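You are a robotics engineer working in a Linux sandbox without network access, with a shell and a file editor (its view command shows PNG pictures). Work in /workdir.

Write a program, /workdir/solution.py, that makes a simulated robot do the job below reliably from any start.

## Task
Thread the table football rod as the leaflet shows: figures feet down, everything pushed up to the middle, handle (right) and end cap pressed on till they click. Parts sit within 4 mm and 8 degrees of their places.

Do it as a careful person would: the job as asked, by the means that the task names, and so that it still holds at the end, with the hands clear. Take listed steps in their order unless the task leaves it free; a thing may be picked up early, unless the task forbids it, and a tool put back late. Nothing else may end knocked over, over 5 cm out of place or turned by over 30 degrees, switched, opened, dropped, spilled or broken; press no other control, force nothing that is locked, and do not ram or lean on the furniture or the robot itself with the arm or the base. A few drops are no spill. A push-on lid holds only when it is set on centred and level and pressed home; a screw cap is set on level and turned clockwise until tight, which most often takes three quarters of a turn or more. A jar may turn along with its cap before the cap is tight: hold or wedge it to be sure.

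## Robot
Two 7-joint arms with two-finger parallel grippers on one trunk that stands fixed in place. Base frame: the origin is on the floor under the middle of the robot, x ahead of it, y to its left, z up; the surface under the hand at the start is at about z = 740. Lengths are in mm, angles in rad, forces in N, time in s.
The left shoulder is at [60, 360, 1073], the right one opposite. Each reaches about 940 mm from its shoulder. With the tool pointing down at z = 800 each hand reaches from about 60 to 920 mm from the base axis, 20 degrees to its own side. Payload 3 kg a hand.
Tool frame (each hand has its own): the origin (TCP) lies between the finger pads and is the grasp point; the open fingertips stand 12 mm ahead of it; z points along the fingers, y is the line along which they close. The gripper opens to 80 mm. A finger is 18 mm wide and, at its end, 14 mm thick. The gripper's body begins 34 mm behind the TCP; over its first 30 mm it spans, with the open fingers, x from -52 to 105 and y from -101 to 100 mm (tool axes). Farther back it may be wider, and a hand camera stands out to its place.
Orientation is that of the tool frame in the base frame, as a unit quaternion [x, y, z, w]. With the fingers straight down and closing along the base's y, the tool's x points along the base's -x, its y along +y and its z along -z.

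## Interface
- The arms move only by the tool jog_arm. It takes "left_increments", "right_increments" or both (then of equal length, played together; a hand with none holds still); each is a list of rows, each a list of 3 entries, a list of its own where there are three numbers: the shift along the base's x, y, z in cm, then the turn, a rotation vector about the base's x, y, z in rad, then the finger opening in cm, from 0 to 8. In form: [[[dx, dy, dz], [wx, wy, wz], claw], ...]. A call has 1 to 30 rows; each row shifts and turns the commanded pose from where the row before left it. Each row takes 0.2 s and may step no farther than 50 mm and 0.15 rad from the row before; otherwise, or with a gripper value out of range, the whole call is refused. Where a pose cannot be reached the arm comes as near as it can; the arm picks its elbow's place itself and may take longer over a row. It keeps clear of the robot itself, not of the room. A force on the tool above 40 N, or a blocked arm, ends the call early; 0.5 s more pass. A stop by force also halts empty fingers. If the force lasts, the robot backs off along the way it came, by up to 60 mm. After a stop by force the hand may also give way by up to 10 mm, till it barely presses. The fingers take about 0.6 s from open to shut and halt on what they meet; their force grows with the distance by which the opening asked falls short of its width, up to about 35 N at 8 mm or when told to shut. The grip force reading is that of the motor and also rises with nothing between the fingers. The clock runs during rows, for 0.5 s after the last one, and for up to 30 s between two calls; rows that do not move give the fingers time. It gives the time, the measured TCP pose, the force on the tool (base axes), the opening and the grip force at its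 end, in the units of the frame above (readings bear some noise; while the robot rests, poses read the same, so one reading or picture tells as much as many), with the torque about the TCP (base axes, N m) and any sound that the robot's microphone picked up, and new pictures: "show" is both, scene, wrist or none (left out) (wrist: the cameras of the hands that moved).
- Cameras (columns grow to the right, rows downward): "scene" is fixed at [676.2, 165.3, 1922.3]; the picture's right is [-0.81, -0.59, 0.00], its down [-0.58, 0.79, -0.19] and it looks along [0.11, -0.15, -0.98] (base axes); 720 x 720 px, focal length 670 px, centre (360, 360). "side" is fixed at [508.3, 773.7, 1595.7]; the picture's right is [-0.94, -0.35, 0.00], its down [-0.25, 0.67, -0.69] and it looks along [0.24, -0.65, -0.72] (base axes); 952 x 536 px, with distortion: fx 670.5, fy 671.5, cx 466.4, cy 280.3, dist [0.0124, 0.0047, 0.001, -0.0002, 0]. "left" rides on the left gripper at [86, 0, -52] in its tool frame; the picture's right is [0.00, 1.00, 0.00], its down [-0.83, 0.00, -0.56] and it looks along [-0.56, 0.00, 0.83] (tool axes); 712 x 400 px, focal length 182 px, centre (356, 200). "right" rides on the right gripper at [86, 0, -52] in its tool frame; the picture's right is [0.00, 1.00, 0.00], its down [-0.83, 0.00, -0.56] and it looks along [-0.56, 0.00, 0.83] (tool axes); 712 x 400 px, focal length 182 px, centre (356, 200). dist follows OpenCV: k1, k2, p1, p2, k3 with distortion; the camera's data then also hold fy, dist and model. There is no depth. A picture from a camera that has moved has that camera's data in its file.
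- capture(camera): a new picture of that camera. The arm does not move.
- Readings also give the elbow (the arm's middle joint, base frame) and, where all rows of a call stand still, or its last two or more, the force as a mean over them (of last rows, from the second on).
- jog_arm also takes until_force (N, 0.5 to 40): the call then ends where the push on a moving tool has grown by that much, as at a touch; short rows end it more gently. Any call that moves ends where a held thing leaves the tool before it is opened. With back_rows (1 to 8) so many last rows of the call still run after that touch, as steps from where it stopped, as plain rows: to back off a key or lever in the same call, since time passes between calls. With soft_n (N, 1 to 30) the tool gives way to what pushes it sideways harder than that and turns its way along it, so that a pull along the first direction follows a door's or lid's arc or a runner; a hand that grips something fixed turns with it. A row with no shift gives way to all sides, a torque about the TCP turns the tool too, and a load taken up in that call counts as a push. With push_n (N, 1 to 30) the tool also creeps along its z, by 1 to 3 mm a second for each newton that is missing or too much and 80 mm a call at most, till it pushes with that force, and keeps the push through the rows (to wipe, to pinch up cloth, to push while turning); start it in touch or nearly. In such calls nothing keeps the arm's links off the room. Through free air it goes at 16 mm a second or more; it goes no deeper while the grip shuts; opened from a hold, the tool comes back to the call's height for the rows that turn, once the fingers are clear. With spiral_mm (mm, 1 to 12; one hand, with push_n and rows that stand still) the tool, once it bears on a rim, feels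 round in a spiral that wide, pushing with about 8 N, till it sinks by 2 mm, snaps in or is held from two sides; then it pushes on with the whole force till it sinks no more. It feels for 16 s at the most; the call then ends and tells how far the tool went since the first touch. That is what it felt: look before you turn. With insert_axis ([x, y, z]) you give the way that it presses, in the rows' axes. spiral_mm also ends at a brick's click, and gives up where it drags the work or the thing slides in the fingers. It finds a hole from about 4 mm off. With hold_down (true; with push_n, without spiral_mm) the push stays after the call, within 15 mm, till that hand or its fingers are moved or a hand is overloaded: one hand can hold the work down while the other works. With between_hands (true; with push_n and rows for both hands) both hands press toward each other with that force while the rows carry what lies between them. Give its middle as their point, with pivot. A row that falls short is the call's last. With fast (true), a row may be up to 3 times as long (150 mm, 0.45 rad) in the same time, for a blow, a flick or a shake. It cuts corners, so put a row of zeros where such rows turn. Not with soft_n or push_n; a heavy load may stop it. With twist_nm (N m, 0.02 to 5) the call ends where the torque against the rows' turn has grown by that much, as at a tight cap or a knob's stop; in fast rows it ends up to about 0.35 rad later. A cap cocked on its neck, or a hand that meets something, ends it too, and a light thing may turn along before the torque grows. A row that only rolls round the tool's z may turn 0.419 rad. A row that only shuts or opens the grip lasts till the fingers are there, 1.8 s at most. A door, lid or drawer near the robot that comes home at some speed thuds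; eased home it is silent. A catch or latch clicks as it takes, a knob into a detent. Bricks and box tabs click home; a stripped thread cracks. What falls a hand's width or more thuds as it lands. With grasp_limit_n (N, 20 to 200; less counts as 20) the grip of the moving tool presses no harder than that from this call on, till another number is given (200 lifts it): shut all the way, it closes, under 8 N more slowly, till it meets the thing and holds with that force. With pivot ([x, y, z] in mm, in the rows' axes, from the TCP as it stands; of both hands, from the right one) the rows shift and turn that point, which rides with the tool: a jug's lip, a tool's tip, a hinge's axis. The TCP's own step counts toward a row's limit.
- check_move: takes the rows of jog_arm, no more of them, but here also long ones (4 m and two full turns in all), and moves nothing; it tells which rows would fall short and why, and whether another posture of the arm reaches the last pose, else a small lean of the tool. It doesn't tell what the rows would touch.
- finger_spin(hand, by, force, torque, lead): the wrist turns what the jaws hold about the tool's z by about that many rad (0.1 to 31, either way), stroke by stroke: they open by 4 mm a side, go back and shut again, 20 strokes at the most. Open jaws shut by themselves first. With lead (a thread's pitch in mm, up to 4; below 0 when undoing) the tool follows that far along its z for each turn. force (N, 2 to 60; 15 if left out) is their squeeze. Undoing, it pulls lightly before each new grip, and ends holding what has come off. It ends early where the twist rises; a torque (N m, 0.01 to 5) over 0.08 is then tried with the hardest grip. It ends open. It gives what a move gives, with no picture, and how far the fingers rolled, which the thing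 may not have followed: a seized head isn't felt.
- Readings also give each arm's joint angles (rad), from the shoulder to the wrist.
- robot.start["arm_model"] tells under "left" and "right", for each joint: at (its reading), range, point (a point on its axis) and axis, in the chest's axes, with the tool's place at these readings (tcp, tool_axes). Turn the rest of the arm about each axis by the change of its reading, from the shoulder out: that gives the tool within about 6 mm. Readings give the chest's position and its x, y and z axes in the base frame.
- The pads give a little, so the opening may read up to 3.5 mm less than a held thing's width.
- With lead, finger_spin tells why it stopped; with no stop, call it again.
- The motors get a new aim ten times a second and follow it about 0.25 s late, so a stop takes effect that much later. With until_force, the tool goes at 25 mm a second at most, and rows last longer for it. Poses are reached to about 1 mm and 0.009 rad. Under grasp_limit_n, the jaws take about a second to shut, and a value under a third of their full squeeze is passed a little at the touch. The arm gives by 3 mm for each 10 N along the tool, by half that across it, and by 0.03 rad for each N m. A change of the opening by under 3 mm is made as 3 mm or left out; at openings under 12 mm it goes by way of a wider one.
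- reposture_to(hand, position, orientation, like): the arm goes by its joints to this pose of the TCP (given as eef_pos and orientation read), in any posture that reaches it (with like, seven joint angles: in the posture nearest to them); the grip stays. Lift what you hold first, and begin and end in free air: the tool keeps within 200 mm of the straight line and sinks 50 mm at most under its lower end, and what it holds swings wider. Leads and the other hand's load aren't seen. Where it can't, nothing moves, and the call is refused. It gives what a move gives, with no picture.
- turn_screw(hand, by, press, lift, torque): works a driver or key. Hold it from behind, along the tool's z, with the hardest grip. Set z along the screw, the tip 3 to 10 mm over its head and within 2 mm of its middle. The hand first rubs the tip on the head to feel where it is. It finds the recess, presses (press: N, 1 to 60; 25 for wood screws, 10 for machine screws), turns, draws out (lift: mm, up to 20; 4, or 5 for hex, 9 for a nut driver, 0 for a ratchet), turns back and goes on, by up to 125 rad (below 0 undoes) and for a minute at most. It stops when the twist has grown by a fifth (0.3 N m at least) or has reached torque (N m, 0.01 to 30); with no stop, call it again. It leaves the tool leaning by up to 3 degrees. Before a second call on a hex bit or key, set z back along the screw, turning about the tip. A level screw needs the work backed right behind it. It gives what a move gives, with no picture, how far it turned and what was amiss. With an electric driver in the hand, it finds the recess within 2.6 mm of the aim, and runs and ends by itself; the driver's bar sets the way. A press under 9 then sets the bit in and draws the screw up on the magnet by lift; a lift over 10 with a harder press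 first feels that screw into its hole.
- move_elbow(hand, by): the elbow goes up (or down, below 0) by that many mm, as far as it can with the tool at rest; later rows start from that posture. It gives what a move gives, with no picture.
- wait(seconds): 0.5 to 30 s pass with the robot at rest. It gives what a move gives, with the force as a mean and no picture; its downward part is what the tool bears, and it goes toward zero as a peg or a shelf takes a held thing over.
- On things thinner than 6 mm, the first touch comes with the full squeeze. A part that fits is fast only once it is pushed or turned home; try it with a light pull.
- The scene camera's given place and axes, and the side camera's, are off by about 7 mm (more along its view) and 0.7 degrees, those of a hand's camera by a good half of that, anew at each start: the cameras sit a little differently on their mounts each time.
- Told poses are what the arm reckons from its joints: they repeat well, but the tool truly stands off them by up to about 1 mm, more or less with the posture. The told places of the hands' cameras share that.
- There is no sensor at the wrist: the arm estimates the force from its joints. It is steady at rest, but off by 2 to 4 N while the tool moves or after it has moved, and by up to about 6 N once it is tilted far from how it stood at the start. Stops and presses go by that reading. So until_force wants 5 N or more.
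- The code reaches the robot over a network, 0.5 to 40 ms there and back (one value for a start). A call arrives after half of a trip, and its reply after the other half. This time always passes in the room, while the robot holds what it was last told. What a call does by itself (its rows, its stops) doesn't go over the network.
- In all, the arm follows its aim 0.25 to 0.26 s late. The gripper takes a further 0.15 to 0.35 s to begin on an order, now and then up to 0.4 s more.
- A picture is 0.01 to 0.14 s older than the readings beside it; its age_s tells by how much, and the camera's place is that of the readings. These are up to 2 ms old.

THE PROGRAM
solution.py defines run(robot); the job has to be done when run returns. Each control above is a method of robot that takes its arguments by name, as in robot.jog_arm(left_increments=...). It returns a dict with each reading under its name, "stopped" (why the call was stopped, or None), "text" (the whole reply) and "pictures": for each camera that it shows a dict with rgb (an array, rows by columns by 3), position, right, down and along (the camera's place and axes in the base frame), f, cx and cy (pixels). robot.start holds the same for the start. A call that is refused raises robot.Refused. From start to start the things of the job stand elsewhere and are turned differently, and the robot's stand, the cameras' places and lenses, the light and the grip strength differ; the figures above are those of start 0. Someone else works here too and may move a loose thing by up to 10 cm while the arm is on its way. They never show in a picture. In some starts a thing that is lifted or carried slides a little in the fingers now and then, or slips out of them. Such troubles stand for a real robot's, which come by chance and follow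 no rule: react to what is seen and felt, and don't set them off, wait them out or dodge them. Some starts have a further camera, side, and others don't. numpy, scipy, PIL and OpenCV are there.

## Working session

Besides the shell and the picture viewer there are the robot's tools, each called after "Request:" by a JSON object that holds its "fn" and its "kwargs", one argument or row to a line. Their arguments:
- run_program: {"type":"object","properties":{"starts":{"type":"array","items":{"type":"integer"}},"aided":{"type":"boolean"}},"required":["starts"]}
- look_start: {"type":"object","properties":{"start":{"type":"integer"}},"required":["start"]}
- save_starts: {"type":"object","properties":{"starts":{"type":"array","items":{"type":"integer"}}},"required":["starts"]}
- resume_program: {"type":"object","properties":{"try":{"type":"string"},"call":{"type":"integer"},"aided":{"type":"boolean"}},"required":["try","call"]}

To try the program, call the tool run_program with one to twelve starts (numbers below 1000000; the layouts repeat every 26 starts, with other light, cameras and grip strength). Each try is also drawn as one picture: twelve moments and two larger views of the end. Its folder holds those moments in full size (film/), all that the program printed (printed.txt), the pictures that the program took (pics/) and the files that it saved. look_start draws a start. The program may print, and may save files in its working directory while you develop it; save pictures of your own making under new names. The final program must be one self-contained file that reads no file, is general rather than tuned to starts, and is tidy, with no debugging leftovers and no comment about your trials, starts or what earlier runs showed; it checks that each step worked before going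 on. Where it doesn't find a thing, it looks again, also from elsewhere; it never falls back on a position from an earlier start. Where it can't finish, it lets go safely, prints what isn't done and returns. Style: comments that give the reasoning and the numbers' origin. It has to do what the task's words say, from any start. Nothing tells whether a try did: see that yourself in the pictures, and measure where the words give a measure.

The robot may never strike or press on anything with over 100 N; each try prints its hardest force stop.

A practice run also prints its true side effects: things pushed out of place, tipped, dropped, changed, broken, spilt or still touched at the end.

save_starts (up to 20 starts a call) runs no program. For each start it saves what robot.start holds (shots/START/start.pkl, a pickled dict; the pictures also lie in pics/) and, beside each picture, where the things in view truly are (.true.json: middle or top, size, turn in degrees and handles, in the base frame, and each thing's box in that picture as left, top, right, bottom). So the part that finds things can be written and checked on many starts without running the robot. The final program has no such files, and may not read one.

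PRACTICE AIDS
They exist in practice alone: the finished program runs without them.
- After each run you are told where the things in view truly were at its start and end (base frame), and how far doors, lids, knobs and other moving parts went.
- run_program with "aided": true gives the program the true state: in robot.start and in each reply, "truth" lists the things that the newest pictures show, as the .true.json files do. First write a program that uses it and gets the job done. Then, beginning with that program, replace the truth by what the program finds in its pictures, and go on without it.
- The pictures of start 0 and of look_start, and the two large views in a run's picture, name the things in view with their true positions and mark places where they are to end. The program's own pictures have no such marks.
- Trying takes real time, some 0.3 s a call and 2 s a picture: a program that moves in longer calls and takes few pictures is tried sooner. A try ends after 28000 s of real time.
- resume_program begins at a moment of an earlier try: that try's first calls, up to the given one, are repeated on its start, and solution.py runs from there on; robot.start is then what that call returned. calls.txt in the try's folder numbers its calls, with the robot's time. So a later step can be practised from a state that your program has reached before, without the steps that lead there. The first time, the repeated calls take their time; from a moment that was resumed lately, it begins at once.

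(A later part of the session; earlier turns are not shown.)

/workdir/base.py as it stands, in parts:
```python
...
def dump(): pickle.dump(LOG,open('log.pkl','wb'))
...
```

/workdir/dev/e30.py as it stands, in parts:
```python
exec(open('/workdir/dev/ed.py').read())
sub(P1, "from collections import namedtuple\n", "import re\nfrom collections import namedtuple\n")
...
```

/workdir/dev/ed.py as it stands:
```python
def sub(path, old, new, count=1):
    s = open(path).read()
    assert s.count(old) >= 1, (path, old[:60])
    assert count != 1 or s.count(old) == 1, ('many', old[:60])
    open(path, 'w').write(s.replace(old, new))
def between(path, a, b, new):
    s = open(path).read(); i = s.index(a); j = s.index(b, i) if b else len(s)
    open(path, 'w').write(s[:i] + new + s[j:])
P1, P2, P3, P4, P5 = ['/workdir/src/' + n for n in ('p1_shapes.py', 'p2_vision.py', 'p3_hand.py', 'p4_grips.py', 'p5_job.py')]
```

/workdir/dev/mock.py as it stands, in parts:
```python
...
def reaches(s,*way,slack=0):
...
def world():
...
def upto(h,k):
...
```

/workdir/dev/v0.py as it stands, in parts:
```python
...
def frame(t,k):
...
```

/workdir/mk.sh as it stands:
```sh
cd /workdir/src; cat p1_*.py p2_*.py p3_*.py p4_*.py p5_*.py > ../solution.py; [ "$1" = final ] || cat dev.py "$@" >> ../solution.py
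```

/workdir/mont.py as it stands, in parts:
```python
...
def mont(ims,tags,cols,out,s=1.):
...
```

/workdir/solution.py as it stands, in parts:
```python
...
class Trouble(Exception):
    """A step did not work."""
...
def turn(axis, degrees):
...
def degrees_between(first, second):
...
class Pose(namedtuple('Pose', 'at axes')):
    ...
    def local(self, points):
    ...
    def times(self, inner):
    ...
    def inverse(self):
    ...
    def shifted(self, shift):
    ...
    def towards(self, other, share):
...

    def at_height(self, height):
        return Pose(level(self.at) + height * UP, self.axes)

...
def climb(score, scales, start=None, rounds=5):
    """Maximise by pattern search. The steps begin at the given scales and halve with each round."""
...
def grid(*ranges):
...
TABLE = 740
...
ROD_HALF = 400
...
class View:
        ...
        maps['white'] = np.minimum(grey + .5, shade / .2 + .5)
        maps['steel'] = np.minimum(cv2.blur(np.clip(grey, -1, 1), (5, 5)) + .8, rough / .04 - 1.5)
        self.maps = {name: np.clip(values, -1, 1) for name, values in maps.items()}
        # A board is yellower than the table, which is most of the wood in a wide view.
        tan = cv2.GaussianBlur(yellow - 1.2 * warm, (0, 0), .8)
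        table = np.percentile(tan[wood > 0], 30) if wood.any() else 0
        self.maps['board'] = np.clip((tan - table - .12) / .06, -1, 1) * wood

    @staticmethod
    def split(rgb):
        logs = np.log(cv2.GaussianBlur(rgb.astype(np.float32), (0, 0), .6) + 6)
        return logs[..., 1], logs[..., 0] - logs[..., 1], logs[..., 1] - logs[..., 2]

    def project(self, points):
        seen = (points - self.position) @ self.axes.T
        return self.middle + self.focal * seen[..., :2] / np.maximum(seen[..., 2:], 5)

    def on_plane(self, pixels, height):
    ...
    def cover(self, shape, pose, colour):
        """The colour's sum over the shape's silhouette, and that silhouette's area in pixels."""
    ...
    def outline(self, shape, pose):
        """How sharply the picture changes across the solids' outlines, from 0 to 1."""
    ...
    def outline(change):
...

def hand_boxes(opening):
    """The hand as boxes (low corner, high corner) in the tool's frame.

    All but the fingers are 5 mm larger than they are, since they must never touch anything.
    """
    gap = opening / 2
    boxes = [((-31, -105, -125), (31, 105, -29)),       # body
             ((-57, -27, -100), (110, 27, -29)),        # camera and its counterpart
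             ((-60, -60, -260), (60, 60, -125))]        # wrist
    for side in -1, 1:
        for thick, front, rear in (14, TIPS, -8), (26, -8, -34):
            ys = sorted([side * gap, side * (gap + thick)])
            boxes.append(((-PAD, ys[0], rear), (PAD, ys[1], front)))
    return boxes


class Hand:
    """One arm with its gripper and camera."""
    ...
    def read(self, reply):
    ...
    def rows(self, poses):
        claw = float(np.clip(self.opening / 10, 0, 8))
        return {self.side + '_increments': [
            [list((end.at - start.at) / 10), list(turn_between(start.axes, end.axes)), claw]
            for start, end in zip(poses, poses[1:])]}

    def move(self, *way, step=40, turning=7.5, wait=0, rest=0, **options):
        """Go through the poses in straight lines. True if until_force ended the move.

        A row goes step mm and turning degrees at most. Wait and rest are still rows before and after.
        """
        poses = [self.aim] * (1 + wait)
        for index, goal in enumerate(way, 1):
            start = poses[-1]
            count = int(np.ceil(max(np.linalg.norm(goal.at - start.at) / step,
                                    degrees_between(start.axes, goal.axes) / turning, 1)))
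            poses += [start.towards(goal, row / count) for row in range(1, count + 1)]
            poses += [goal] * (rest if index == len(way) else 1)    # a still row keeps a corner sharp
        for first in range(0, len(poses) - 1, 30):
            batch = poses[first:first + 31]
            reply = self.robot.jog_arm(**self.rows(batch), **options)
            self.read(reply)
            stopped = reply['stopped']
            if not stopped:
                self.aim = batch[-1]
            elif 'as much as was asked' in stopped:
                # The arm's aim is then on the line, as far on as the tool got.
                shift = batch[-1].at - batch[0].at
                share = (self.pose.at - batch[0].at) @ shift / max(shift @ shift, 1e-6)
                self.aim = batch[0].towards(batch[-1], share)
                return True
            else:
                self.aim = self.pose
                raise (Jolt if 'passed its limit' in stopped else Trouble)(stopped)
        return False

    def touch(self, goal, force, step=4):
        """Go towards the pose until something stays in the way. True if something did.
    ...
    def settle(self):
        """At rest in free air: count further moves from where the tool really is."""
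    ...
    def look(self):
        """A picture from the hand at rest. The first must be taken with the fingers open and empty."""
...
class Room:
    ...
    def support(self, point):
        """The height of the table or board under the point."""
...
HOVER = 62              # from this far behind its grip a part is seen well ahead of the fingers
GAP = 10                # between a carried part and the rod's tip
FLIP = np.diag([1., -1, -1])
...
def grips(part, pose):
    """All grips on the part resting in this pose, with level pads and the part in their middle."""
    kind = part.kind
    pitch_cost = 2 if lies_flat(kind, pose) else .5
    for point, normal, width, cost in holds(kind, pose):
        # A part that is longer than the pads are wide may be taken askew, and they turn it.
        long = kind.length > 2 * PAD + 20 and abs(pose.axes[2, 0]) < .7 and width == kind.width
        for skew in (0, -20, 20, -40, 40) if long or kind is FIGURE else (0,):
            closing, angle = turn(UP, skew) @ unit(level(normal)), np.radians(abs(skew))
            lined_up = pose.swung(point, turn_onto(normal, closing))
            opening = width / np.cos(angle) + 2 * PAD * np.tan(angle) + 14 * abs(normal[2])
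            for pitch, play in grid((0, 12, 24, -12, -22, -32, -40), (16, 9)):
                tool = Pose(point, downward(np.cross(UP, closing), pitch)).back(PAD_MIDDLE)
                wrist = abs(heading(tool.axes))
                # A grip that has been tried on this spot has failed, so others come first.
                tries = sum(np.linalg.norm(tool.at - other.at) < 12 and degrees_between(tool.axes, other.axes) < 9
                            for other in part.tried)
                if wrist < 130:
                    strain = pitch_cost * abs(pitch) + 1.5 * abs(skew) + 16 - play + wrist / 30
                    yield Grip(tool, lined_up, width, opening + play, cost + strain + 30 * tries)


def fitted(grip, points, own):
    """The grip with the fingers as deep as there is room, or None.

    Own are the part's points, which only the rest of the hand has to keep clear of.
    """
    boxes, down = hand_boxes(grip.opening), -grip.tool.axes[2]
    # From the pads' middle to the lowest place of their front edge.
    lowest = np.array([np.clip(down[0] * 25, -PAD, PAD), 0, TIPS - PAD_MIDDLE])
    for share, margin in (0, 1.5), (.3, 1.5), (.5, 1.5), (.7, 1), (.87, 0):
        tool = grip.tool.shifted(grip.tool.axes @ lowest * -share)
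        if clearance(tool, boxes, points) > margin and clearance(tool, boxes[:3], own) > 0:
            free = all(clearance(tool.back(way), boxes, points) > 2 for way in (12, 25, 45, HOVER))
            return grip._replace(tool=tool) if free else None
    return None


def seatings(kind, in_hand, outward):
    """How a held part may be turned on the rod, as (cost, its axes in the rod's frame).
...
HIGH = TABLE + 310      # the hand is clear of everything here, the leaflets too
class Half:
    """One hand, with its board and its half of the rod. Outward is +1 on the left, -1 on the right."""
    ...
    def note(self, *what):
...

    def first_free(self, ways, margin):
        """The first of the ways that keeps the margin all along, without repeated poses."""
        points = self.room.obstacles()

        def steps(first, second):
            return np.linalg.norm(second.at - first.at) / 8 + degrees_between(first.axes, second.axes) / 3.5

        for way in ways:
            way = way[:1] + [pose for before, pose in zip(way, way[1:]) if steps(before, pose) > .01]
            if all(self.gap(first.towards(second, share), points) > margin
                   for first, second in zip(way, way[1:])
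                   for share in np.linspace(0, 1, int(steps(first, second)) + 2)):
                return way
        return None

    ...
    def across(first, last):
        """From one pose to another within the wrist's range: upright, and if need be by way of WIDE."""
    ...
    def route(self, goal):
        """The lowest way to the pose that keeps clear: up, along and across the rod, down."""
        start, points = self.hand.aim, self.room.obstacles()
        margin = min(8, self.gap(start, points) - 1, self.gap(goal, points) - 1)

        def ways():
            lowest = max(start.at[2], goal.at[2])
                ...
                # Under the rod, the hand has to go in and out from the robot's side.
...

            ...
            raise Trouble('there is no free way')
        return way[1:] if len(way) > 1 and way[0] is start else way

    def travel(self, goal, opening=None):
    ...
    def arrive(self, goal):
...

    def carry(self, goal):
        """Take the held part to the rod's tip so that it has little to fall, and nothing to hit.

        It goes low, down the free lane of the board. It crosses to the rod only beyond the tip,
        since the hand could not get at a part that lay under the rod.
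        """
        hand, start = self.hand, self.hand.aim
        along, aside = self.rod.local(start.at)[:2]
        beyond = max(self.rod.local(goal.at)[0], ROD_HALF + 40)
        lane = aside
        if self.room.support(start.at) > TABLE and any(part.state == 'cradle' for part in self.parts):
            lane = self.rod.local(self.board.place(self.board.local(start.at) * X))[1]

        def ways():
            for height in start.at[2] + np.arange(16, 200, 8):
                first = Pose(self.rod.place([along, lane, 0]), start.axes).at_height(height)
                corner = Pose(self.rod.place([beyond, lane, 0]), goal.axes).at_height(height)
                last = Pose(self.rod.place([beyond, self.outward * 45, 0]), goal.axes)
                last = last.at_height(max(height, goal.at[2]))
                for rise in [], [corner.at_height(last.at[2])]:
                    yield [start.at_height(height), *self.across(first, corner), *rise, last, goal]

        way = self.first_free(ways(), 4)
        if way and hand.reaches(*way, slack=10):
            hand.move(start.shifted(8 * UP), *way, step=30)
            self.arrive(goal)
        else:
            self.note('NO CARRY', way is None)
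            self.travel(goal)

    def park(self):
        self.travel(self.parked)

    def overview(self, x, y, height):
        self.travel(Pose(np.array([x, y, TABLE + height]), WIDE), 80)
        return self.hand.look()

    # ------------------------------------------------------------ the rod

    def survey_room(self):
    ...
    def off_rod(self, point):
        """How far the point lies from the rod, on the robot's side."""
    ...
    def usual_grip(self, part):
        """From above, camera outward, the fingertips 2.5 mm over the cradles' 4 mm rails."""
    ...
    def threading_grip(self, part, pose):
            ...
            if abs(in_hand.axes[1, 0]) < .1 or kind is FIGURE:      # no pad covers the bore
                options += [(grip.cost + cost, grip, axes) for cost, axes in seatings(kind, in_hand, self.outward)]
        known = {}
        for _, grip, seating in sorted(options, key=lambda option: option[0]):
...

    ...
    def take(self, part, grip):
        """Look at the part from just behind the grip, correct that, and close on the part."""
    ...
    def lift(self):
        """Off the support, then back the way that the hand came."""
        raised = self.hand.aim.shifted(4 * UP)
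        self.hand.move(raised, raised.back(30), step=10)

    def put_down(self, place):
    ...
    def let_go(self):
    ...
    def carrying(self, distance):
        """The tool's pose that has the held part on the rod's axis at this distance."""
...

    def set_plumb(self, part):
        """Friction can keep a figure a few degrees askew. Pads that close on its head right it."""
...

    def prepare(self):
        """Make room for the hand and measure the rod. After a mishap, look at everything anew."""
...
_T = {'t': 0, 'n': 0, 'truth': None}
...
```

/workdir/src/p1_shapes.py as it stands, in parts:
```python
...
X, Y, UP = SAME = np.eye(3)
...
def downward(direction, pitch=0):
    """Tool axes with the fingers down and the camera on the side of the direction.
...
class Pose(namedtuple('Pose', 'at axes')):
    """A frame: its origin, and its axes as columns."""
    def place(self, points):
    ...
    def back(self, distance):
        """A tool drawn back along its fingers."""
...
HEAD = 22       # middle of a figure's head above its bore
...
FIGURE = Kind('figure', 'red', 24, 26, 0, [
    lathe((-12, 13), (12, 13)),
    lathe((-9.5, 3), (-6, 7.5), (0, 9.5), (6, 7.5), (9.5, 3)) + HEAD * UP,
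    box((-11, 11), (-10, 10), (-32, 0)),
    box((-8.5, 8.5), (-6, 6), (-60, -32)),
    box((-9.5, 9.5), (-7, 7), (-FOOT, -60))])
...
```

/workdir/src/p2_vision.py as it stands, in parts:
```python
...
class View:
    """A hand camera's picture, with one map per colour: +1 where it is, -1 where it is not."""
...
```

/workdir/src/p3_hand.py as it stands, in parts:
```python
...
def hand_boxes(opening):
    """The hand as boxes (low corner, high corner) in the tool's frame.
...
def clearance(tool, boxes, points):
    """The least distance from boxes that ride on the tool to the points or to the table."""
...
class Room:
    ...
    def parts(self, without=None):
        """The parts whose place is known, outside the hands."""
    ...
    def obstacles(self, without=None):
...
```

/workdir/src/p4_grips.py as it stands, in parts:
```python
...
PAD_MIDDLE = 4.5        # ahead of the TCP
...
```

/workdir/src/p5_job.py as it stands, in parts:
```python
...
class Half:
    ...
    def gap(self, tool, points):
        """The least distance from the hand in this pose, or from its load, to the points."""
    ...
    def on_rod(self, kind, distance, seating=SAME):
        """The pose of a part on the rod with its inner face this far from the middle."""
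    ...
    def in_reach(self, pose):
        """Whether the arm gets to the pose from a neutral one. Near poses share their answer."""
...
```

```bash
cd /workdir; cat dev/drops.py; python3 dev/drops.py 028 | cut -c1-130 | sort -k3,3 | head -110
```

```text
import sys,glob,re,numpy as np
for run in sorted(glob.glob(f'/workdir/runs/{sys.argv[1]}*')):
    N=open(run+'/notes.txt').read().split('\n');ep=None;E=[]
    for l in N:
        m=re.match(r'\[(\d+) (\d+)\]\s+(.*)',l)
        if not m: continue
        n,t,s=m.groups()
        d=re.match(r'DROP (\w+) row \d+ \[(.*)\]',s);r=re.match(r'(\w) TROUBLE (\w+) (.*)',s)
        if (d or r) and ep is None: ep=dict(n=n,part=(d.group(1) if d else r.group(2)),at=np.round([float(x) for x in re.findall(r'-?[\d.]+',d.group(2))]).astype(int) if d else 'real',tr=[],land=None,plans=0)
        if ep is None: continue
        if r: ep['tr'].append(re.sub(r"Trouble\(|'|the |stopped in row \d+ \(\w+ hand\): ",'',r.group(3))[:14])
        if ' plan ' in s: ep['plans']+=1
        c=re.match(r'\w close \w+ \[(.*?)\] x\[(.*?)\] z\[(.*?)\] (\S+) \[(.*)\]',s)
        if c and ep['land'] is None and c.group(5).count('True')*2>=c.group(5).count(',')+1: ep['land']=(np.round([float(x) for x in c.group(1).split()]).astype(int).tolist(),int(c.group(2).split()[2]))
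        if re.match(r'\w (home|press) ',s) or (re.match(r'\w seen figure',s) and float(s.split()[-1])>.45 and float(s.split()[3])<160) or s.startswith('SKIP'):
            ep['out']='OK' if not s.startswith('SKIP') else 'FAIL '+s.split("'")[1][-14:];ep['m']=n;E.append(ep);ep=None
    for e in E:
        if len(sys.argv)>2 and not eval(sys.argv[2]): continue
        tr=e['tr'][1:];from collections import Counter
        print(run[-3:],f"{e['n']}-{e['m']}",e['part'],str(e['at']).replace('  ',' '),'->',e['land'],e['out'],e['plans'] or '',dict(Counter(tr)) or '')
214 335-377 bearing [ 819 -327 856] -> ([736, -266, 758], -3) OK 1 
215 306-406 bearing [ 820 -358 856] -> ([832, -480, 754], 100) OK 2 {'there is no fr': 1}
215 749-791 bearing [750 520 842] -> ([778, 520, 758], 0) OK 1 
217 287-304 bearing [ 820 -345 855] -> ([819, -336, 758], 3) FAIL cannot take it  
217 671-716 bearing [821 502 857] -> ([806, 646, 758], 0) OK 1 
218 527-586 bearing [ 653 -336 806] -> ([651, -280, 766], 3) OK 1 
219 2754-2789 bearing [642 414 784] -> ([612, 400, 766], 0) OK  
219 532-580 bearing [ 820 -357 857] -> ([845, -431, 758], -3) OK 1 
221 407-435 bearing [ 644 -323 798] -> ([606, -306, 766], 0) OK  
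222 1127-1144 bearing [820 503 856] -> ([844, 199, 760], 7) FAIL cannot take it  
223 833-848 bearing [752 520 842] -> ([768, 399, 760], 14) FAIL cannot take it  
225 422-466 bearing [819 518 856] -> ([772, 507, 760], 10) OK 1 
214 263-323 bumper [ 650 -359 807] -> ([665, -300, 761], 0) OK 1 
215 267-295 bumper [ 632 -190 798] -> ([613, -190, 762], 0) OK  
217 215-275 bumper [ 645 -285 806] -> ([653, -221, 762], 0) OK 1 
218 440-516 bumper [ 798 -350 860] -> None FAIL ot to be found  
219 435-520 bumper [ 820 -328 859] -> None FAIL ot to be found  
219 895-2743 bumper [820 488 860] -> None FAIL ot to be found  {'arm did not ge': 15}
221 1030-1365 bumper [643 491 799] -> ([641, 434, 758], 100) FAIL o to its place 13 {'there is no fr': 13}
221 336-396 bumper [ 644 -304 799] -> ([639, -249, 762], 0) OK 1 
222 1058-1115 bumper [650 519 798] -> ([651, 459, 762], 0) OK 1 
224 412-471 bumper [ 646 -360 800] -> ([642, -308, 762], 0) OK 1 
225 383-411 bumper [629 375 799] -> ([611, 372, 762], 0) OK  
214 1443-1761 cap [774 519 862] -> ([768, 505, 752], 0) FAIL o to its place 13 {'cap does not g': 1, 'fingers missed': 12}
215 802-871 cap [690 437 782] -> ([690, 378, 757], 0) OK 2 {'fingers missed': 1}
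221 1396-1409 cap [821 489 862] -> None OK  
222 1157-1169 cap [819 489 860] -> None OK  
224 988-1007 cap [820 510 861] -> ([849, 496, 751], -10) FAIL cannot take it  
225 488-515 cap [685 441 782] -> ([685, 406, 759], -10) OK  
214 510-586 figure [644 316 863] -> ([590, 264, 758], -100) OK 2 
214 611-999 figure [820 502 859] -> ([773, 602, 752], -100) FAIL o to its place 12 {'arm did not ge': 1, 'figure does no': 1, 'hel
215 111-156 figure [ 644 -303 857] -> ([645, -241, 820], 0) OK 1 
215 41-85 figure [ 722 -360 858] -> ([767, -374, 753], 3) OK 1 
215 554-625 figure [640 436 856] -> ([646, 402, 819], 3) OK 2 {'held thing lef': 1}
216 129-191 figure [649 -25 846] -> None FAIL ot to be found  
216 478-530 figure [650 131 863] -> ([686, 62, 760], -98) OK 1 
216 555-599 figure [700 520 852] -> ([715, 470, 752], 10) OK 1 
217 447-508 figure [821 502 859] -> ([862, 585, 755], -77) FAIL cannot take it  
217 76-120 figure [ 664 -360 858] -> ([699, -364, 753], 3) OK 1 
218 255-274 figure [ 776 -360 864] -> ([852, -332, 752], -100) FAIL cannot take it  
218 41-192 figure [ 696 -359 864] -> ([645, -450, 751], -100) OK 5 {'there is no fr': 5}
220 190-234 figure [702 519 864] -> ([743, 515, 753], 10) OK 1 
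220 41-137 figure [ 648 -299 864] -> ([588, -269, 750], -100) FAIL o to its place 1 {'arm did not ge': 18}
221 41-138 figure [ 776 -360 863] -> ([787, -409, 750], -100) OK 1 
221 510-556 figure [775 520 863] -> ([768, 652, 753], 17) OK 1 
221 646-967 figure [696 520 853] -> ([641, 432, 758], -100) FAIL o to its place 13 {'there is no fr': 13}
222 113-176 figure [ 645 -271 864] -> ([646, -225, 820], 0) OK 1 
222 537-618 figure [646 410 848] -> ([635, 358, 820], 0) OK 1 
223 346-562 figure [648 317 863] -> ([667, 278, 820], 24) OK 4 {'figure does no': 2, 'figure is not ': 1}
223 41-214 figure [640 27 857] -> ([631, 32, 819], -3) OK 2 {'figure does no': 1}
224 223-270 figure [ 797 -351 857] -> ([769, -446, 749], -100) OK 1 
224 41-198 figure [ 672 -359 857] -> ([647, -352, 811], 3) OK 3 {'figure does no': 1, 'figure is not ': 1}
224 563-607 figure [748 520 856] -> ([726, 427, 753], -14) OK 1 
224 844-887 figure [747 520 856] -> ([698, 591, 754], 14) OK 1 
225 225-306 figure [647 464 847] -> ([649, 414, 819], 3) OK 1 
214 388-450 handle [ 797 -384 857] -> ([808, -389, 753], 0) OK 1 
216 386-424 handle [ 774 -384 857] -> None FAIL ot to be found  
217 315-355 handle [ 776 -385 856] -> ([772, -391, 756], 0) OK 1 
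219 591-619 handle [ 682 -385 807] -> None FAIL ot to be found  
214 1027-1088 spring [642 355 798] -> ([645, 300, 757], 0) OK 1 
214 108-170 spring [ 725 -359 840] -> ([726, -361, 748], -3) OK 1 
215 650-676 spring [819 494 862] -> ([820, 508, 750], 0) FAIL cannot take it  {'fingers missed': 1}
216 241-308 spring [ 653 -156 798] -> ([654, -131, 756], 0) OK 1 
216 623-682 spring [632 291 798] -> ([663, 292, 757], 0) OK 1 
217 536-605 spring [799 514 864] -> ([807, 520, 752], 10) OK 1 {'fingers missed': 3}
218 302-362 spring [ 648 -148 807] -> ([664, -149, 757], 0) OK 1 
219 124-167 spring [ 775 -360 862] -> ([771, -360, 748], 0) OK 1 
221 251-266 spring [ 671 -360 818] -> ([617, -371, 750], 0) FAIL cannot take it  
222 642-683 spring [750 520 849] -> ([712, 518, 758], 3) OK 1 
223 655-760 spring [820 510 862] -> None FAIL o to its place  {'fingers missed': 13}
224 316-384 spring [ 726 -360 839] -> ([738, -430, 748], 0) OK 1 
215 500-543 tube [721 520 856] -> ([718, 556, 752], 3) OK 1 
216 58-118 tube [ 674 -359 849] -> ([658, -405, 750], 0) OK 2 {'tube is not wh': 1}
218 200-244 tube [ 643 -109 846] -> ([644, -89, 759], 0) OK 1 
218 675-780 tube [641 378 847] -> ([641, 372, 761], 0) OK 4 {'fingers met so': 3}
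219 58-78 tube [ 725 -360 863] -> ([918, -300, 750], 0) FAIL cannot take it  
220 241-304 tube [651 226 863] -> ([655, 262, 760], 3) OK 2 {'fingers missed': 1}
221 146-207 tube [645 -90 847] -> ([646, -64, 760], 0) OK 2 {'tube is not wh': 1}
221 563-635 tube [775 521 863] -> ([750, 556, 750], 0) OK 1 
222 393-526 tube [797 517 861] -> None FAIL ot to be found  
222 59-102 tube [626 67 845] -> ([609, 32, 758], 0) OK  
223 222-293 tube [ 590 -360 838] -> None FAIL ot to be found  
223 569-611 tube [699 520 862] -> ([648, 558, 754], -10) OK 1 
224 610-833 tube real -> None FAIL ot to be found  {'arm did not ge': 1}
225 59-145 tube [ 648 -240 848] -> None FAIL ot to be found  
214 1099-1398 washer [697 520 823] -> None FAIL ot to be found  {'fingers missed': 2}
214 181-252 washer [ 670 -359 818] -> ([640, -364, 743], 100) OK 2 
215 163-222 washer [ 646 -303 806] -> ([660, -247, 764], 0) OK 1 
216 202-230 washer [670 -80 807] -> ([688, -82, 763], 0) OK  
216 315-341 washer real -> ([684, -130, 763], 3) OK  
216 689-1251 washer real -> ([853, 32, 753], 3) FAIL cannot take it  {'arm did not ge': 6}
217 127-170 washer [ 640 -330 806] -> ([653, -272, 750], 100) OK 1 
217 616-643 washer [648 333 798] -> ([687, 336, 764], 0) OK  
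218 373-429 washer [ 775 -359 859] -> ([770, -359, 756], -7) OK 1 
219 179-422 washer [ 645 -190 799] -> ([633, -162, 763], 0) FAIL o to its place 13 {'washer is not ': 13}
219 726-849 washer [645 228 798] -> ([680, -161, 764], 0) OK 2 {'there is no fr': 1}
220 331-391 washer [647 412 798] -> ([644, 377, 765], 3) OK 1 
220 419-540 washer [723 520 833] -> None FAIL ot to be found  
222 183-199 washer [ 820 -333 858] -> ([766, -342, 743], 100) FAIL cannot take it  
222 227-267 washer [ 647 -359 799] -> ([647, -340, 756], 0) OK 1 
222 694-1046 washer [649 492 805] -> ([648, 458, 750], 100) FAIL o to its place 13 {'fingers missed': 1, 'there is no fr': 12}
224 277-305 washer [ 671 -120 806] -> ([691, -120, 764], 0) OK  
225 347-372 washer [820 491 858] -> ([843, 510, 742], 100) FAIL cannot take it  
```

```bash
cd /workdir; for f in runs/*/notes.txt; do awk -v f=$(echo $f | cut -d/ -f2) '/closed/{part=$5; t0=$2+0} /DROP/{drop=1} /!!.*left the tool/{ if(!drop) print f, part, $4, $5, "row", $9, "dt", ($2+0)-t0; drop=0} / held \[/{s=$0; gsub(/[][]/," ",s); n=split(s,a," "); if (a[7]<-4 || a[8]>5) print f, "SLIDE", a[5],a[7],a[8],a[9]}' $f; done | sed 's/_start/ /' | column -c 200 | head -50
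```

```text
bash: column: command not found
```

```bash
cd /workdir; for f in runs/*/notes.txt; do awk -v f=$(echo $f | cut -d/ -f2) '/closed/{part=$5; t0=$2+0; drop=0} /DROP/{drop=1} /!!.*left the tool/{ if(!drop) print f, part, $4, $5, "row", $9, "dt", ($2+0)-t0; drop=0} / held \[/{s=$0; gsub(/[][]/," ",s); n=split(s,a," "); if (a[7]<-4 || a[8]>5) print f, "SLIDE", a[5],a[7],a[8],a[9]}' $f; done | sed 's/_start/ /' | tr '\n' ';' | cut -c1-4500
```

```text
019 202  pick stopped row (right dt 194;019 205  pick stopped row (right dt 104;019 205  travel stopped row (left dt 474;019 205  push_home stopped row (left dt 571;019 206  pick stopped row (left dt 656;019 210  travel stopped row (left dt 620;019 212  travel stopped row (right dt 286;019 212  pick stopped row (left dt 526;023 205 figure carry thread row 6 dt 3;023 205 SLIDE -0. -13.5 14.00 21.10;023 205 SLIDE 0.2 -4.6 0.75 25.60;023 205 spring carry thread row 6 dt 3;028 214 figure travel put_down row 14 dt 63;028 215 figure carry thread row 16 dt 6;028 220 SLIDE -1.1 4.2 9.25 26.40;031 304 figure carry thread row 9 dt 4;031 306 SLIDE -3.2 -36.2 3.00 14.00;031 306 figure leave_on_tip bring row 9 dt 16;031 309 spring carry thread row 17 dt 4;
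```

```bash
cd /workdir; cat > dev/t9.py <<'EOF'
import sys;sys.path.insert(0,'/workdir/dev');sys.path.insert(0,'/workdir')
from t5 import *
Ls=log('runs/031_start304');ims=[];tags=[]
for i,x in enumerate(Ls):
    if x['part']=='figure' and x['hand']=='right' and x['tag'] in('take','look_down_on','check_figure') :
        rgb=x['pic']['rgb'];v=View(x['pic'],x['pos'],x['cast']);m=(v.maps['red']>0).astype(np.uint8)
        n,_,st,mid=cv2.connectedComponentsWithStats(m);k=1+st[1:,4].argmax();c=np.clip(mid[k].astype(int),70,np.array([712,400])-70)
        ims.append(cv2.resize(rgb[c[1]-70:c[1]+70,c[0]-70:c[0]+70],None,fx=2,fy=2,interpolation=cv2.INTER_CUBIC));tags.append(f"{i} {x['tag']}")
x=[x for x in Ls if x['tag']=='set_plumb'][1];rgb=x['pic']['rgb']
ims=ims[:7]+[cv2.resize(rgb[40:320,216:496],None,fx=1,fy=1)];tags=tags[:7]+['plumb']
mont(ims,tags,4,'/workdir/v/a.png')
room,R,L=world();upto(R,9);room.dish=None
for h in R,L:
  upto(h,9)
  for part in h.parts[0],h.parts[2]:
    h.hand.opening=50;h.hand.width=80
    head = h.on_rod(FIGURE, part.seat).place((HEAD + 3) * UP)
    for pitch in (0,12,24,34):
        tool=Pose(head, downward(h.rod.axes[:, 0], pitch)).back(PAD_MIDDLE);P=room.obstacles()
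        print(h.hand.side,part.seat,pitch,h.in_reach(tool.back(40)),h.in_reach(tool),round(h.gap(tool.back(40),P),1),round(clearance(tool,hand_boxes(50)[:3],P),1))
EOF
python3 dev/t9.py
```

```text
right 58 0 False False 43.8 27.0
right 58 12 False False 43.8 18.8
right 58 24 True False 18.3 1.8
right 58 34 True True 0.0 0.0
right 198 0 True True 43.8 27.0
right 198 12 True True 43.8 17.4
right 198 24 True True 32.4 0.0
right 198 34 True True 11.5 0.0
left 58 0 True True 43.8 27.0
left 58 12 True True 43.8 18.8
left 58 24 True True 18.3 1.8
left 58 34 True True 0.0 0.0
left 198 0 True True 43.8 27.0
left 198 12 True True 43.8 17.4
left 198 24 True True 34.0 0.0
left 198 34 True True 16.0 0.0
```

View /workdir/v/a.png

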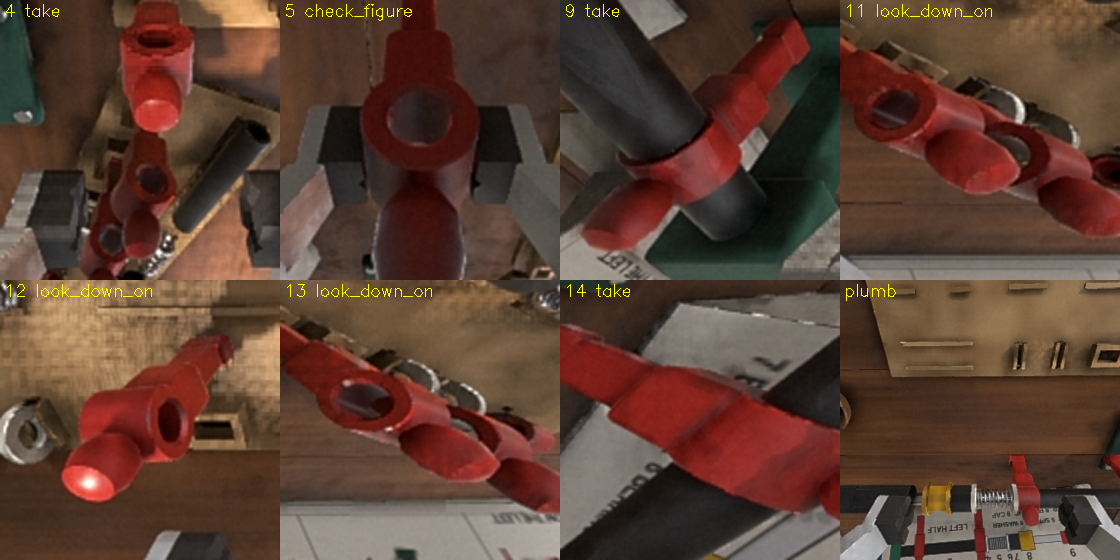

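```bash
cd /workdir; cp solution.py old/solution_031.py; cp -r src old/src_031; grep -h " plumb " runs/028*/notes.txt runs/031*/notes.txt | sed 's/.*\] \([rl]\) plumb \[ *\([^ ]*\) *\([^] ]*\) *\].*/\3/' | awk '{a=$1<0?-$1:$1; h[int(a)]++} END{for(k in h) printf "%s:%d ", k, h[k]; print ""}'
cat > dev/e31.py <<'EOF'
exec(open('/workdir/dev/ed.py').read())
sub(P1, """    def at_height(self, height):""", """    def steps_to(self, other, step, turning):
        \"\"\"The poses on the way to the other, at most step mm and turning degrees apart.\"\"\"
        count = int(np.ceil(max(np.linalg.norm(other.at - self.at) / step,
                                degrees_between(self.axes, other.axes) / turning, 1)))
        return [self.towards(other, index / count) for index in range(1, count + 1)]

    def at_height(self, height):""")
sub(P3, """    def move(self, *way, step=40, turning=7.5, wait=0, rest=0, **options):
        \"\"\"Go through the poses in straight lines. True if until_force ended the move.

        A row goes step mm and turning degrees at most. Wait and rest are still rows before and after.
        \"\"\"
        poses = [self.aim] * (1 + wait)
        for index, goal in enumerate(way, 1):
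            start = poses[-1]
            count = int(np.ceil(max(np.linalg.norm(goal.at - start.at) / step,
                                    degrees_between(start.axes, goal.axes) / turning, 1)))
            poses += [start.towards(goal, row / count) for row in range(1, count + 1)]
            poses += [goal] * (rest if index == len(way) else 1)    # a still row keeps a corner sharp
""", """    def move(self, *way, step=40, turning=8, wait=0, corner=1, rest=0, **options):
        \"\"\"Go through the poses in straight lines. True if until_force ended the move.

        A row goes step mm and turning degrees at most. Wait, corner and rest count the still rows
        at the start, at each pose on the way (the lagging arm would cut it) and at the end.
        \"\"\"
        poses = [self.aim] * (1 + wait)
        for index, goal in enumerate(way, 1):
            poses += poses[-1].steps_to(goal, step, turning) + [goal] * (rest if index == len(way) else corner)
""")
sub(P3, """def hand_boxes(opening):
    \"\"\"The hand as boxes (low corner, high corner) in the tool's frame.

    All but the fingers are 5 mm larger than they are, since they must never touch anything.
    \"\"\"
    gap = opening / 2
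    boxes = [((-31, -105, -125), (31, 105, -29)),       # body
             ((-57, -27, -100), (110, 27, -29)),        # camera and its counterpart
             ((-60, -60, -260), (60, 60, -125))]        # wrist
""", """def hand_boxes(opening, spare=5):
    \"\"\"The hand as boxes (low corner, high corner) in the tool's frame.

    All but the fingers are made larger by spare, since they must never touch anything.
    \"\"\"
    gap = opening / 2
    boxes = [((-26, -100, -120), (26, 100, -34)),       # body
             ((-52, -22, -95), (105, 22, -34)),         # camera and its counterpart
             ((-55, -55, -255), (55, 55, -130))]        # wrist
    boxes = [(np.subtract(low, spare), np.add(high, spare)) for low, high in boxes]
""")
sub(P4, "grid((0, 12, 24, -12, -22, -32, -40), (16, 9))", "grid((0, 12, 18, 24, -12, -22, -32, -40), (16, 9))")
sub(P4, """    boxes, down = hand_boxes(grip.opening), -grip.tool.axes[2]
""", """    boxes, down = hand_boxes(grip.opening, 1.5), -grip.tool.axes[2]
""")
sub(P4, """            free = all(clearance(tool.back(way), boxes, points) > 2 for way in (12, 25, 45, HOVER))
            return grip._replace(tool=tool) if free else None
""", """            gaps = [clearance(tool.back(way), boxes, points) for way in (12, 25, 35, 45, HOVER)]
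            return grip._replace(tool=tool) if min(gaps) > 1.5 and gaps[-1] > 6 else None
""")
between(P5, "    def first_free(self, ways, margin):", "    @staticmethod\n    def across", '''    def first_free(self, ways, margin):
        """The first of the ways that keeps the margin all along, or None."""
        points = self.room.obstacles()
        for way in ways:
            if all(self.gap(pose, points) > margin
                   for first, second in zip(way, way[1:]) for pose in first.steps_to(second, 8, 3.5)):
                return way
        return None

''')
sub(P5, """        return way[1:] if len(way) > 1 and way[0] is start else way
""", """        return [pose for before, pose in zip([start, *way], way)
                if np.linalg.norm(pose.at - before.at) + degrees_between(pose.axes, before.axes) > .1] or [goal]
""")
between(P5, "    def carry(self, goal):", "    def park(self):", '''    def carry(self, goal):
        """Take the held part to the rod's tip so that it has little to fall, and nothing to hit.

        It goes as low as there is room, down the free lane of the board. It crosses to the rod
        only beyond the tip, since the hand could not get at a part that lay under the rod.
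        """
        hand, start, room = self.hand, self.hand.aim, self.room
        along, lane = self.rod.local(start.at)[:2]
        if room.support(start.at) > TABLE and any(part.state == 'cradle' for part in self.parts):
            lane = self.rod.local(self.board.place(self.board.local(start.at) * X))[1]
        beyond = max(self.rod.local(goal.at)[0], ROD_HALF + 70)
        first, corner, last = [Pose(self.rod.place([*point, 0]), axes) for point, axes in (
            ((along, lane), start.axes), ((beyond, lane), goal.axes), ((beyond, self.outward * 55), goal.axes))]
        corners = [pose.at_height(0) for pose in (start, *self.across(first, corner), last, goal)]
        poses = [pose for begin, end in zip(corners, corners[1:]) for pose in (begin, *begin.steps_to(end, self.PACE if begin is corners[-3] else 30, 7.5))]

        points = room.obstacles()
        if room.dish and (self.held.kind is FIGURE or self.held.kind.length > 50):
            # A long part can slide or droop 40 mm between the pads, and must still pass over the dish.
            points = np.vstack([points, room.dish.place(room.clouds['dish']) + 40 * UP])
        heights = [next((height for height in np.arange(TABLE + 20, HIGH, 6)
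                         if self.gap(pose.at_height(height), points) > 8), HIGH) for pose in poses]
        heights[0], heights[-1] = max(heights[0], start.at[2] + 12), max(heights[-1], goal.at[2])
        # Be up a row before a thing and a row after it, and climb 35 mm a row at most.
        rows = np.arange(len(poses))
        heights = (heights - 35 * np.maximum(abs(rows - rows[:, None]) - 1, 0)).max(1)
        way = self.first_free(([pose.at_height(height + extra) for pose, height in zip(poses, heights)] + [goal]
                               for extra in (0, 10, 25)), 3)
        if way and hand.reaches(*way[::3], goal, slack=10):
            self.note('way', [int(pose.at[2] - TABLE) for pose in way])
            hand.move(start.shifted(8 * UP), *start.shifted(8 * UP).steps_to(way[0], 30, 8), *way, step=48, corner=0)
            self.arrive(goal)
        else:
            self.note('NO CARRY', way is None)
            self.travel(goal)

    PACE = 30

''')
sub(P5, """                options += [(grip.cost + cost, grip, axes) for cost, axes in seatings(kind, in_hand, self.outward)]
""", """                for cost, axes in seatings(kind, in_hand, self.outward):
                    swing = degrees_between(self.rod.axes @ axes, grip.part.axes)
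                    options.append((grip.cost + cost + swing / 15, grip, axes))
""")
sub(P5, """        raised = self.hand.aim.shifted(4 * UP)
        self.hand.move(raised, raised.back(30), step=10)
""", """        raised, points = self.hand.aim.shifted(3 * UP), self.room.obstacles()
        clear = all(self.gap(raised.back(30).shifted(rise * UP), points) > 2 for rise in (0, 15, 30))
        self.hand.move(raised, raised.back(30 if clear else HOVER), step=10)
""")
between(P5, "    def set_plumb(self, part):", "    def prepare(self):", '''    def swing_of(self, part):
        """By how many degrees a figure on the rod hangs askew, seen from the robot's side."""
        view = self.overview(*self.rod.place([part.seat + 60, self.outward * 90, 0])[:2], 200)

        def score(change):
            pose = self.on_rod(FIGURE, part.seat + change[0], turn(X, change[1]))
            total, area = view.cover(FIGURE.shape, pose, 'red')
            return view.outline(FIGURE.shape, pose) + .3 * total / area

        change, top = climb(score, (1.5, 4), max(grid([0], np.arange(-30, 31, 3)), key=score))
        self.note('plumb', change, top)
        return change[1]

    def set_plumb(self, part):
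        """Friction can keep a figure some 7 degrees askew. Pads that close on its head right it."""
        hand, aim = self.hand, 0
        swing = self.swing_of(part)
        for _ in range(3):
            if abs(swing) < self.ASKEW:
                return
            head = self.on_rod(FIGURE, part.seat, turn(X, aim)).place((HEAD + 3) * UP)
            tools = [Pose(head, self.rod.axes @ turn(X, -self.outward * lean) @ FLIP).back(PAD_MIDDLE)
                     for lean in (0, 12, 22, 32)]
            tool = next((tool for tool in tools if self.in_reach(tool.back(HOVER)) and self.in_reach(tool)), tools[-1])
            self.travel(tool.back(HOVER), 45)
            if not hand.touch(tool, 8):
                hand.grip(0, grasp_limit_n=20)
                self.note('head', hand.width, hand.force, tool)
                hand.grip(40)
            hand.move(tool.back(HOVER))
            swing = self.swing_of(part)
            aim -= np.clip(swing, -5, 5)    # what is left is the arm's own error
        if abs(swing) > 7:
            raise Trouble('a figure hangs askew')

    ASKEW = 4

''')
EOF
python3 dev/e31.py; cat > src/x_drop.py <<'EOF'
# ---- experiment: let go of each part at a random moment between the board's end and the tip, and leave it there
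import re as _re
def _assemble(s):
    s.prepare()
    rng = np.random.default_rng(int(abs(s.hand.mount.sum()) * 1000))
    for part in s.parts[:-1]:
        _T['part'] = part; _T['half'] = s
        design = rng.integers(3); s.PACE = (30, 15, 30)[design]
        grip = s.usual_grip(part); s.seating = SAME
        try: s.take(part, grip)
        except Trouble as e: s.let_go(); continue
        goal = s.carrying(ROD_HALF + GAP); move = s.hand.move; got = []
        def spy(*way, step=40, corner=1, **k):
            poses = [s.hand.aim]
            for i, g in enumerate(way, 1): poses += poses[-1].steps_to(g, step, 8) + [g] * (0 if i == len(way) else corner)
            got.extend(poses)
        s.hand.move = spy; arrive = s.arrive; s.arrive = lambda g: None
        (s.old_carry if design == 2 else s.carry)(goal)
        s.hand.move = move; s.arrive = arrive
        lane = s.off_rod(got[len(got) // 3].at) if False else None
        far = max(s.rod.local(p.at)[0] for p in got)
        first = next(i for i, p in enumerate(got) if s.rod.local(p.at)[0] > far - 2)
        k = rng.integers(first, len(got)); rows = s.hand.rows(got + [got[-1]] * 3)[s.hand.side + '_increments']
        rows = rows[:k] + [[a, b, (s.hand.width + 8) / 10] for a, b, c in rows[k:k + 3]]
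        for chunk in ([rows[:-24]] if len(rows) > 30 else []) + [rows[-24:] if len(rows) > 30 else rows]:
            s.hand.read(s.hand.robot.jog_arm(**{s.hand.side + '_increments': chunk}))
        s.hand.settle(); s.hand.opening = s.hand.width + 8; s.held = s.grip = None; part.state = 'lost'
        s.hand.move(s.hand.aim.at_height(TABLE + 200), rest=8); s.hand.settle()
        s.hand.look()
        ids = [(x['centre'], x['yaw'], x['tilt']) for x in _T['truth'] or [] if part.kind.name in x['name']]
        s.overview(*s.rod.place([400, s.outward * 130, 0])[:2], 300)
        ids += [(x['centre'], x['yaw'], x['tilt']) for x in _T['truth'] or [] if part.kind.name in x['name']]
        with open('drops.pkl', 'ab') as f:
            pickle.dump(dict(design=design, side=s.hand.side, index=s.parts.index(part), kind=part.kind.name, k=k - first, n=len(got) - first, at=got[k].at, seen=ids, dish=s.room.dish and s.room.dish.at), f)
Half.assemble = _assemble
Half.put_board_back = lambda s: None
def _old_carry(self, goal):
        hand, start = self.hand, self.hand.aim
        along, aside = self.rod.local(start.at)[:2]
        beyond = max(self.rod.local(goal.at)[0], ROD_HALF + 40)
        lane = self.rod.local(self.board.place(self.board.local(start.at) * X))[1]
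        def ways():
            for height in start.at[2] + np.arange(16, 200, 8):
                first = Pose(self.rod.place([along, lane, 0]), start.axes).at_height(height)
                corner = Pose(self.rod.place([beyond, lane, 0]), goal.axes).at_height(height)
                last = Pose(self.rod.place([beyond, self.outward * 45, 0]), goal.axes)
                last = last.at_height(max(height, goal.at[2]))
                for rise in [], [corner.at_height(last.at[2])]:
                    yield [start.at_height(height), *self.across(first, corner), *rise, last, goal]
        hand.move(start.shifted(8 * UP), *self.first_free(ways(), 4), step=30)
Half.old_carry = _old_carry
EOF
sh mk.sh x_drop.py; python3 -c "import ast;ast.parse(open('solution.py').read())"
cat > dev/t10.py <<'EOF'
import sys;sys.path.insert(0,'/workdir/dev');sys.path.insert(0,'/workdir')
from mock import *
room,R,L=world();Half.note=lambda s,*a:print('   ',*a);Hand.reaches=lambda s,*a,**k:True
for h in R,L:
  for k,part in enumerate(h.parts):
    upto(h,k);g=h.usual_grip(part);h.held=part;part.state='held';h.in_hand=g.tool.inverse().times(g.part);h.hand.aim=g.tool;h.hand.opening=0;h.hand.width=part.kind.width
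    h.hand.move=lambda *a,**k:None;h.arrive=lambda g:None;t=time.time();print(part.kind.name,end='');h.carry(h.carrying(410));h.held=None
  print(time.time()-t)
EOF
python3 dev/t10.py | tr -d ','
```

```text
0:25 1:29 2:23 3:8 4:2 6:2 7:1 8:1 
figure    way [110 110 104 98 128 128 128 104 98 98 98 98 98 98 100 135 170 170 170 170 170 170 170 135 104 118 118 118]
tube    way [68 86 86 110 128 128 128 93 86 56 56 62 75 110 110 110 110 110 110 110 110 110 110 98 104 122 122 122]
figure    way [110 110 104 98 98 98 98 98 98 98 98 98 100 135 170 170 170 170 170 170 170 135 104 118 118 118]
washer    way [44 44 44 56 62 62 62 62 68 68 68 56 74 74 74 74 74 74 74 98 104 117 117 117]
spring    way [44 56 56 56 56 56 62 62 62 62 50 74 74 74 74 74 74 74 98 104 122 122 122]
washer    way [44 44 44 56 62 62 68 68 68 68 56 74 74 74 74 74 74 74 98 104 117 117 117]
bumper    way [44 56 56 56 62 62 62 62 62 74 74 74 74 74 74 74 98 104 118 118 118]
bearing    way [44 62 62 62 62 56 74 74 74 74 74 74 74 98 104 115 115 115]
handle    way [44 44 62 62 75 110 110 110 110 110 110 110 110 86 117 117 117]
0.45055103302001953
figure    way [110 110 104 98 128 128 128 110 98 98 98 98 98 98 98 98 92 92 92 92 86 98 104 118 118 118]
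tube    way [68 86 86 110 128 128 128 93 86 56 56 56 62 62 62 62 38 38 38 38 63 98 104 122 122 122]
figure    way [110 110 104 98 98 98 98 98 98 98 98 98 98 98 92 92 92 92 86 98 104 118 118 118]
washer    way [44 44 44 56 62 62 62 56 68 68 68 68 33 32 32 32 63 98 104 117 117 117]
spring    way [44 56 56 56 56 56 62 62 62 62 62 38 38 38 38 63 98 104 122 122 122]
washer    way [44 44 44 38 62 62 68 68 68 68 33 32 32 32 63 98 104 117 117 117]
bumper    way [44 44 44 50 62 62 62 62 38 38 38 38 63 98 104 118 118 118]
bearing    way [44 44 44 38 38 38 38 38 38 38 63 98 104 115 115 115]
cap    way [44 44 44 44 44 38 38 38 38 63 98 104 121 121 121]
0.19008564949035645
```

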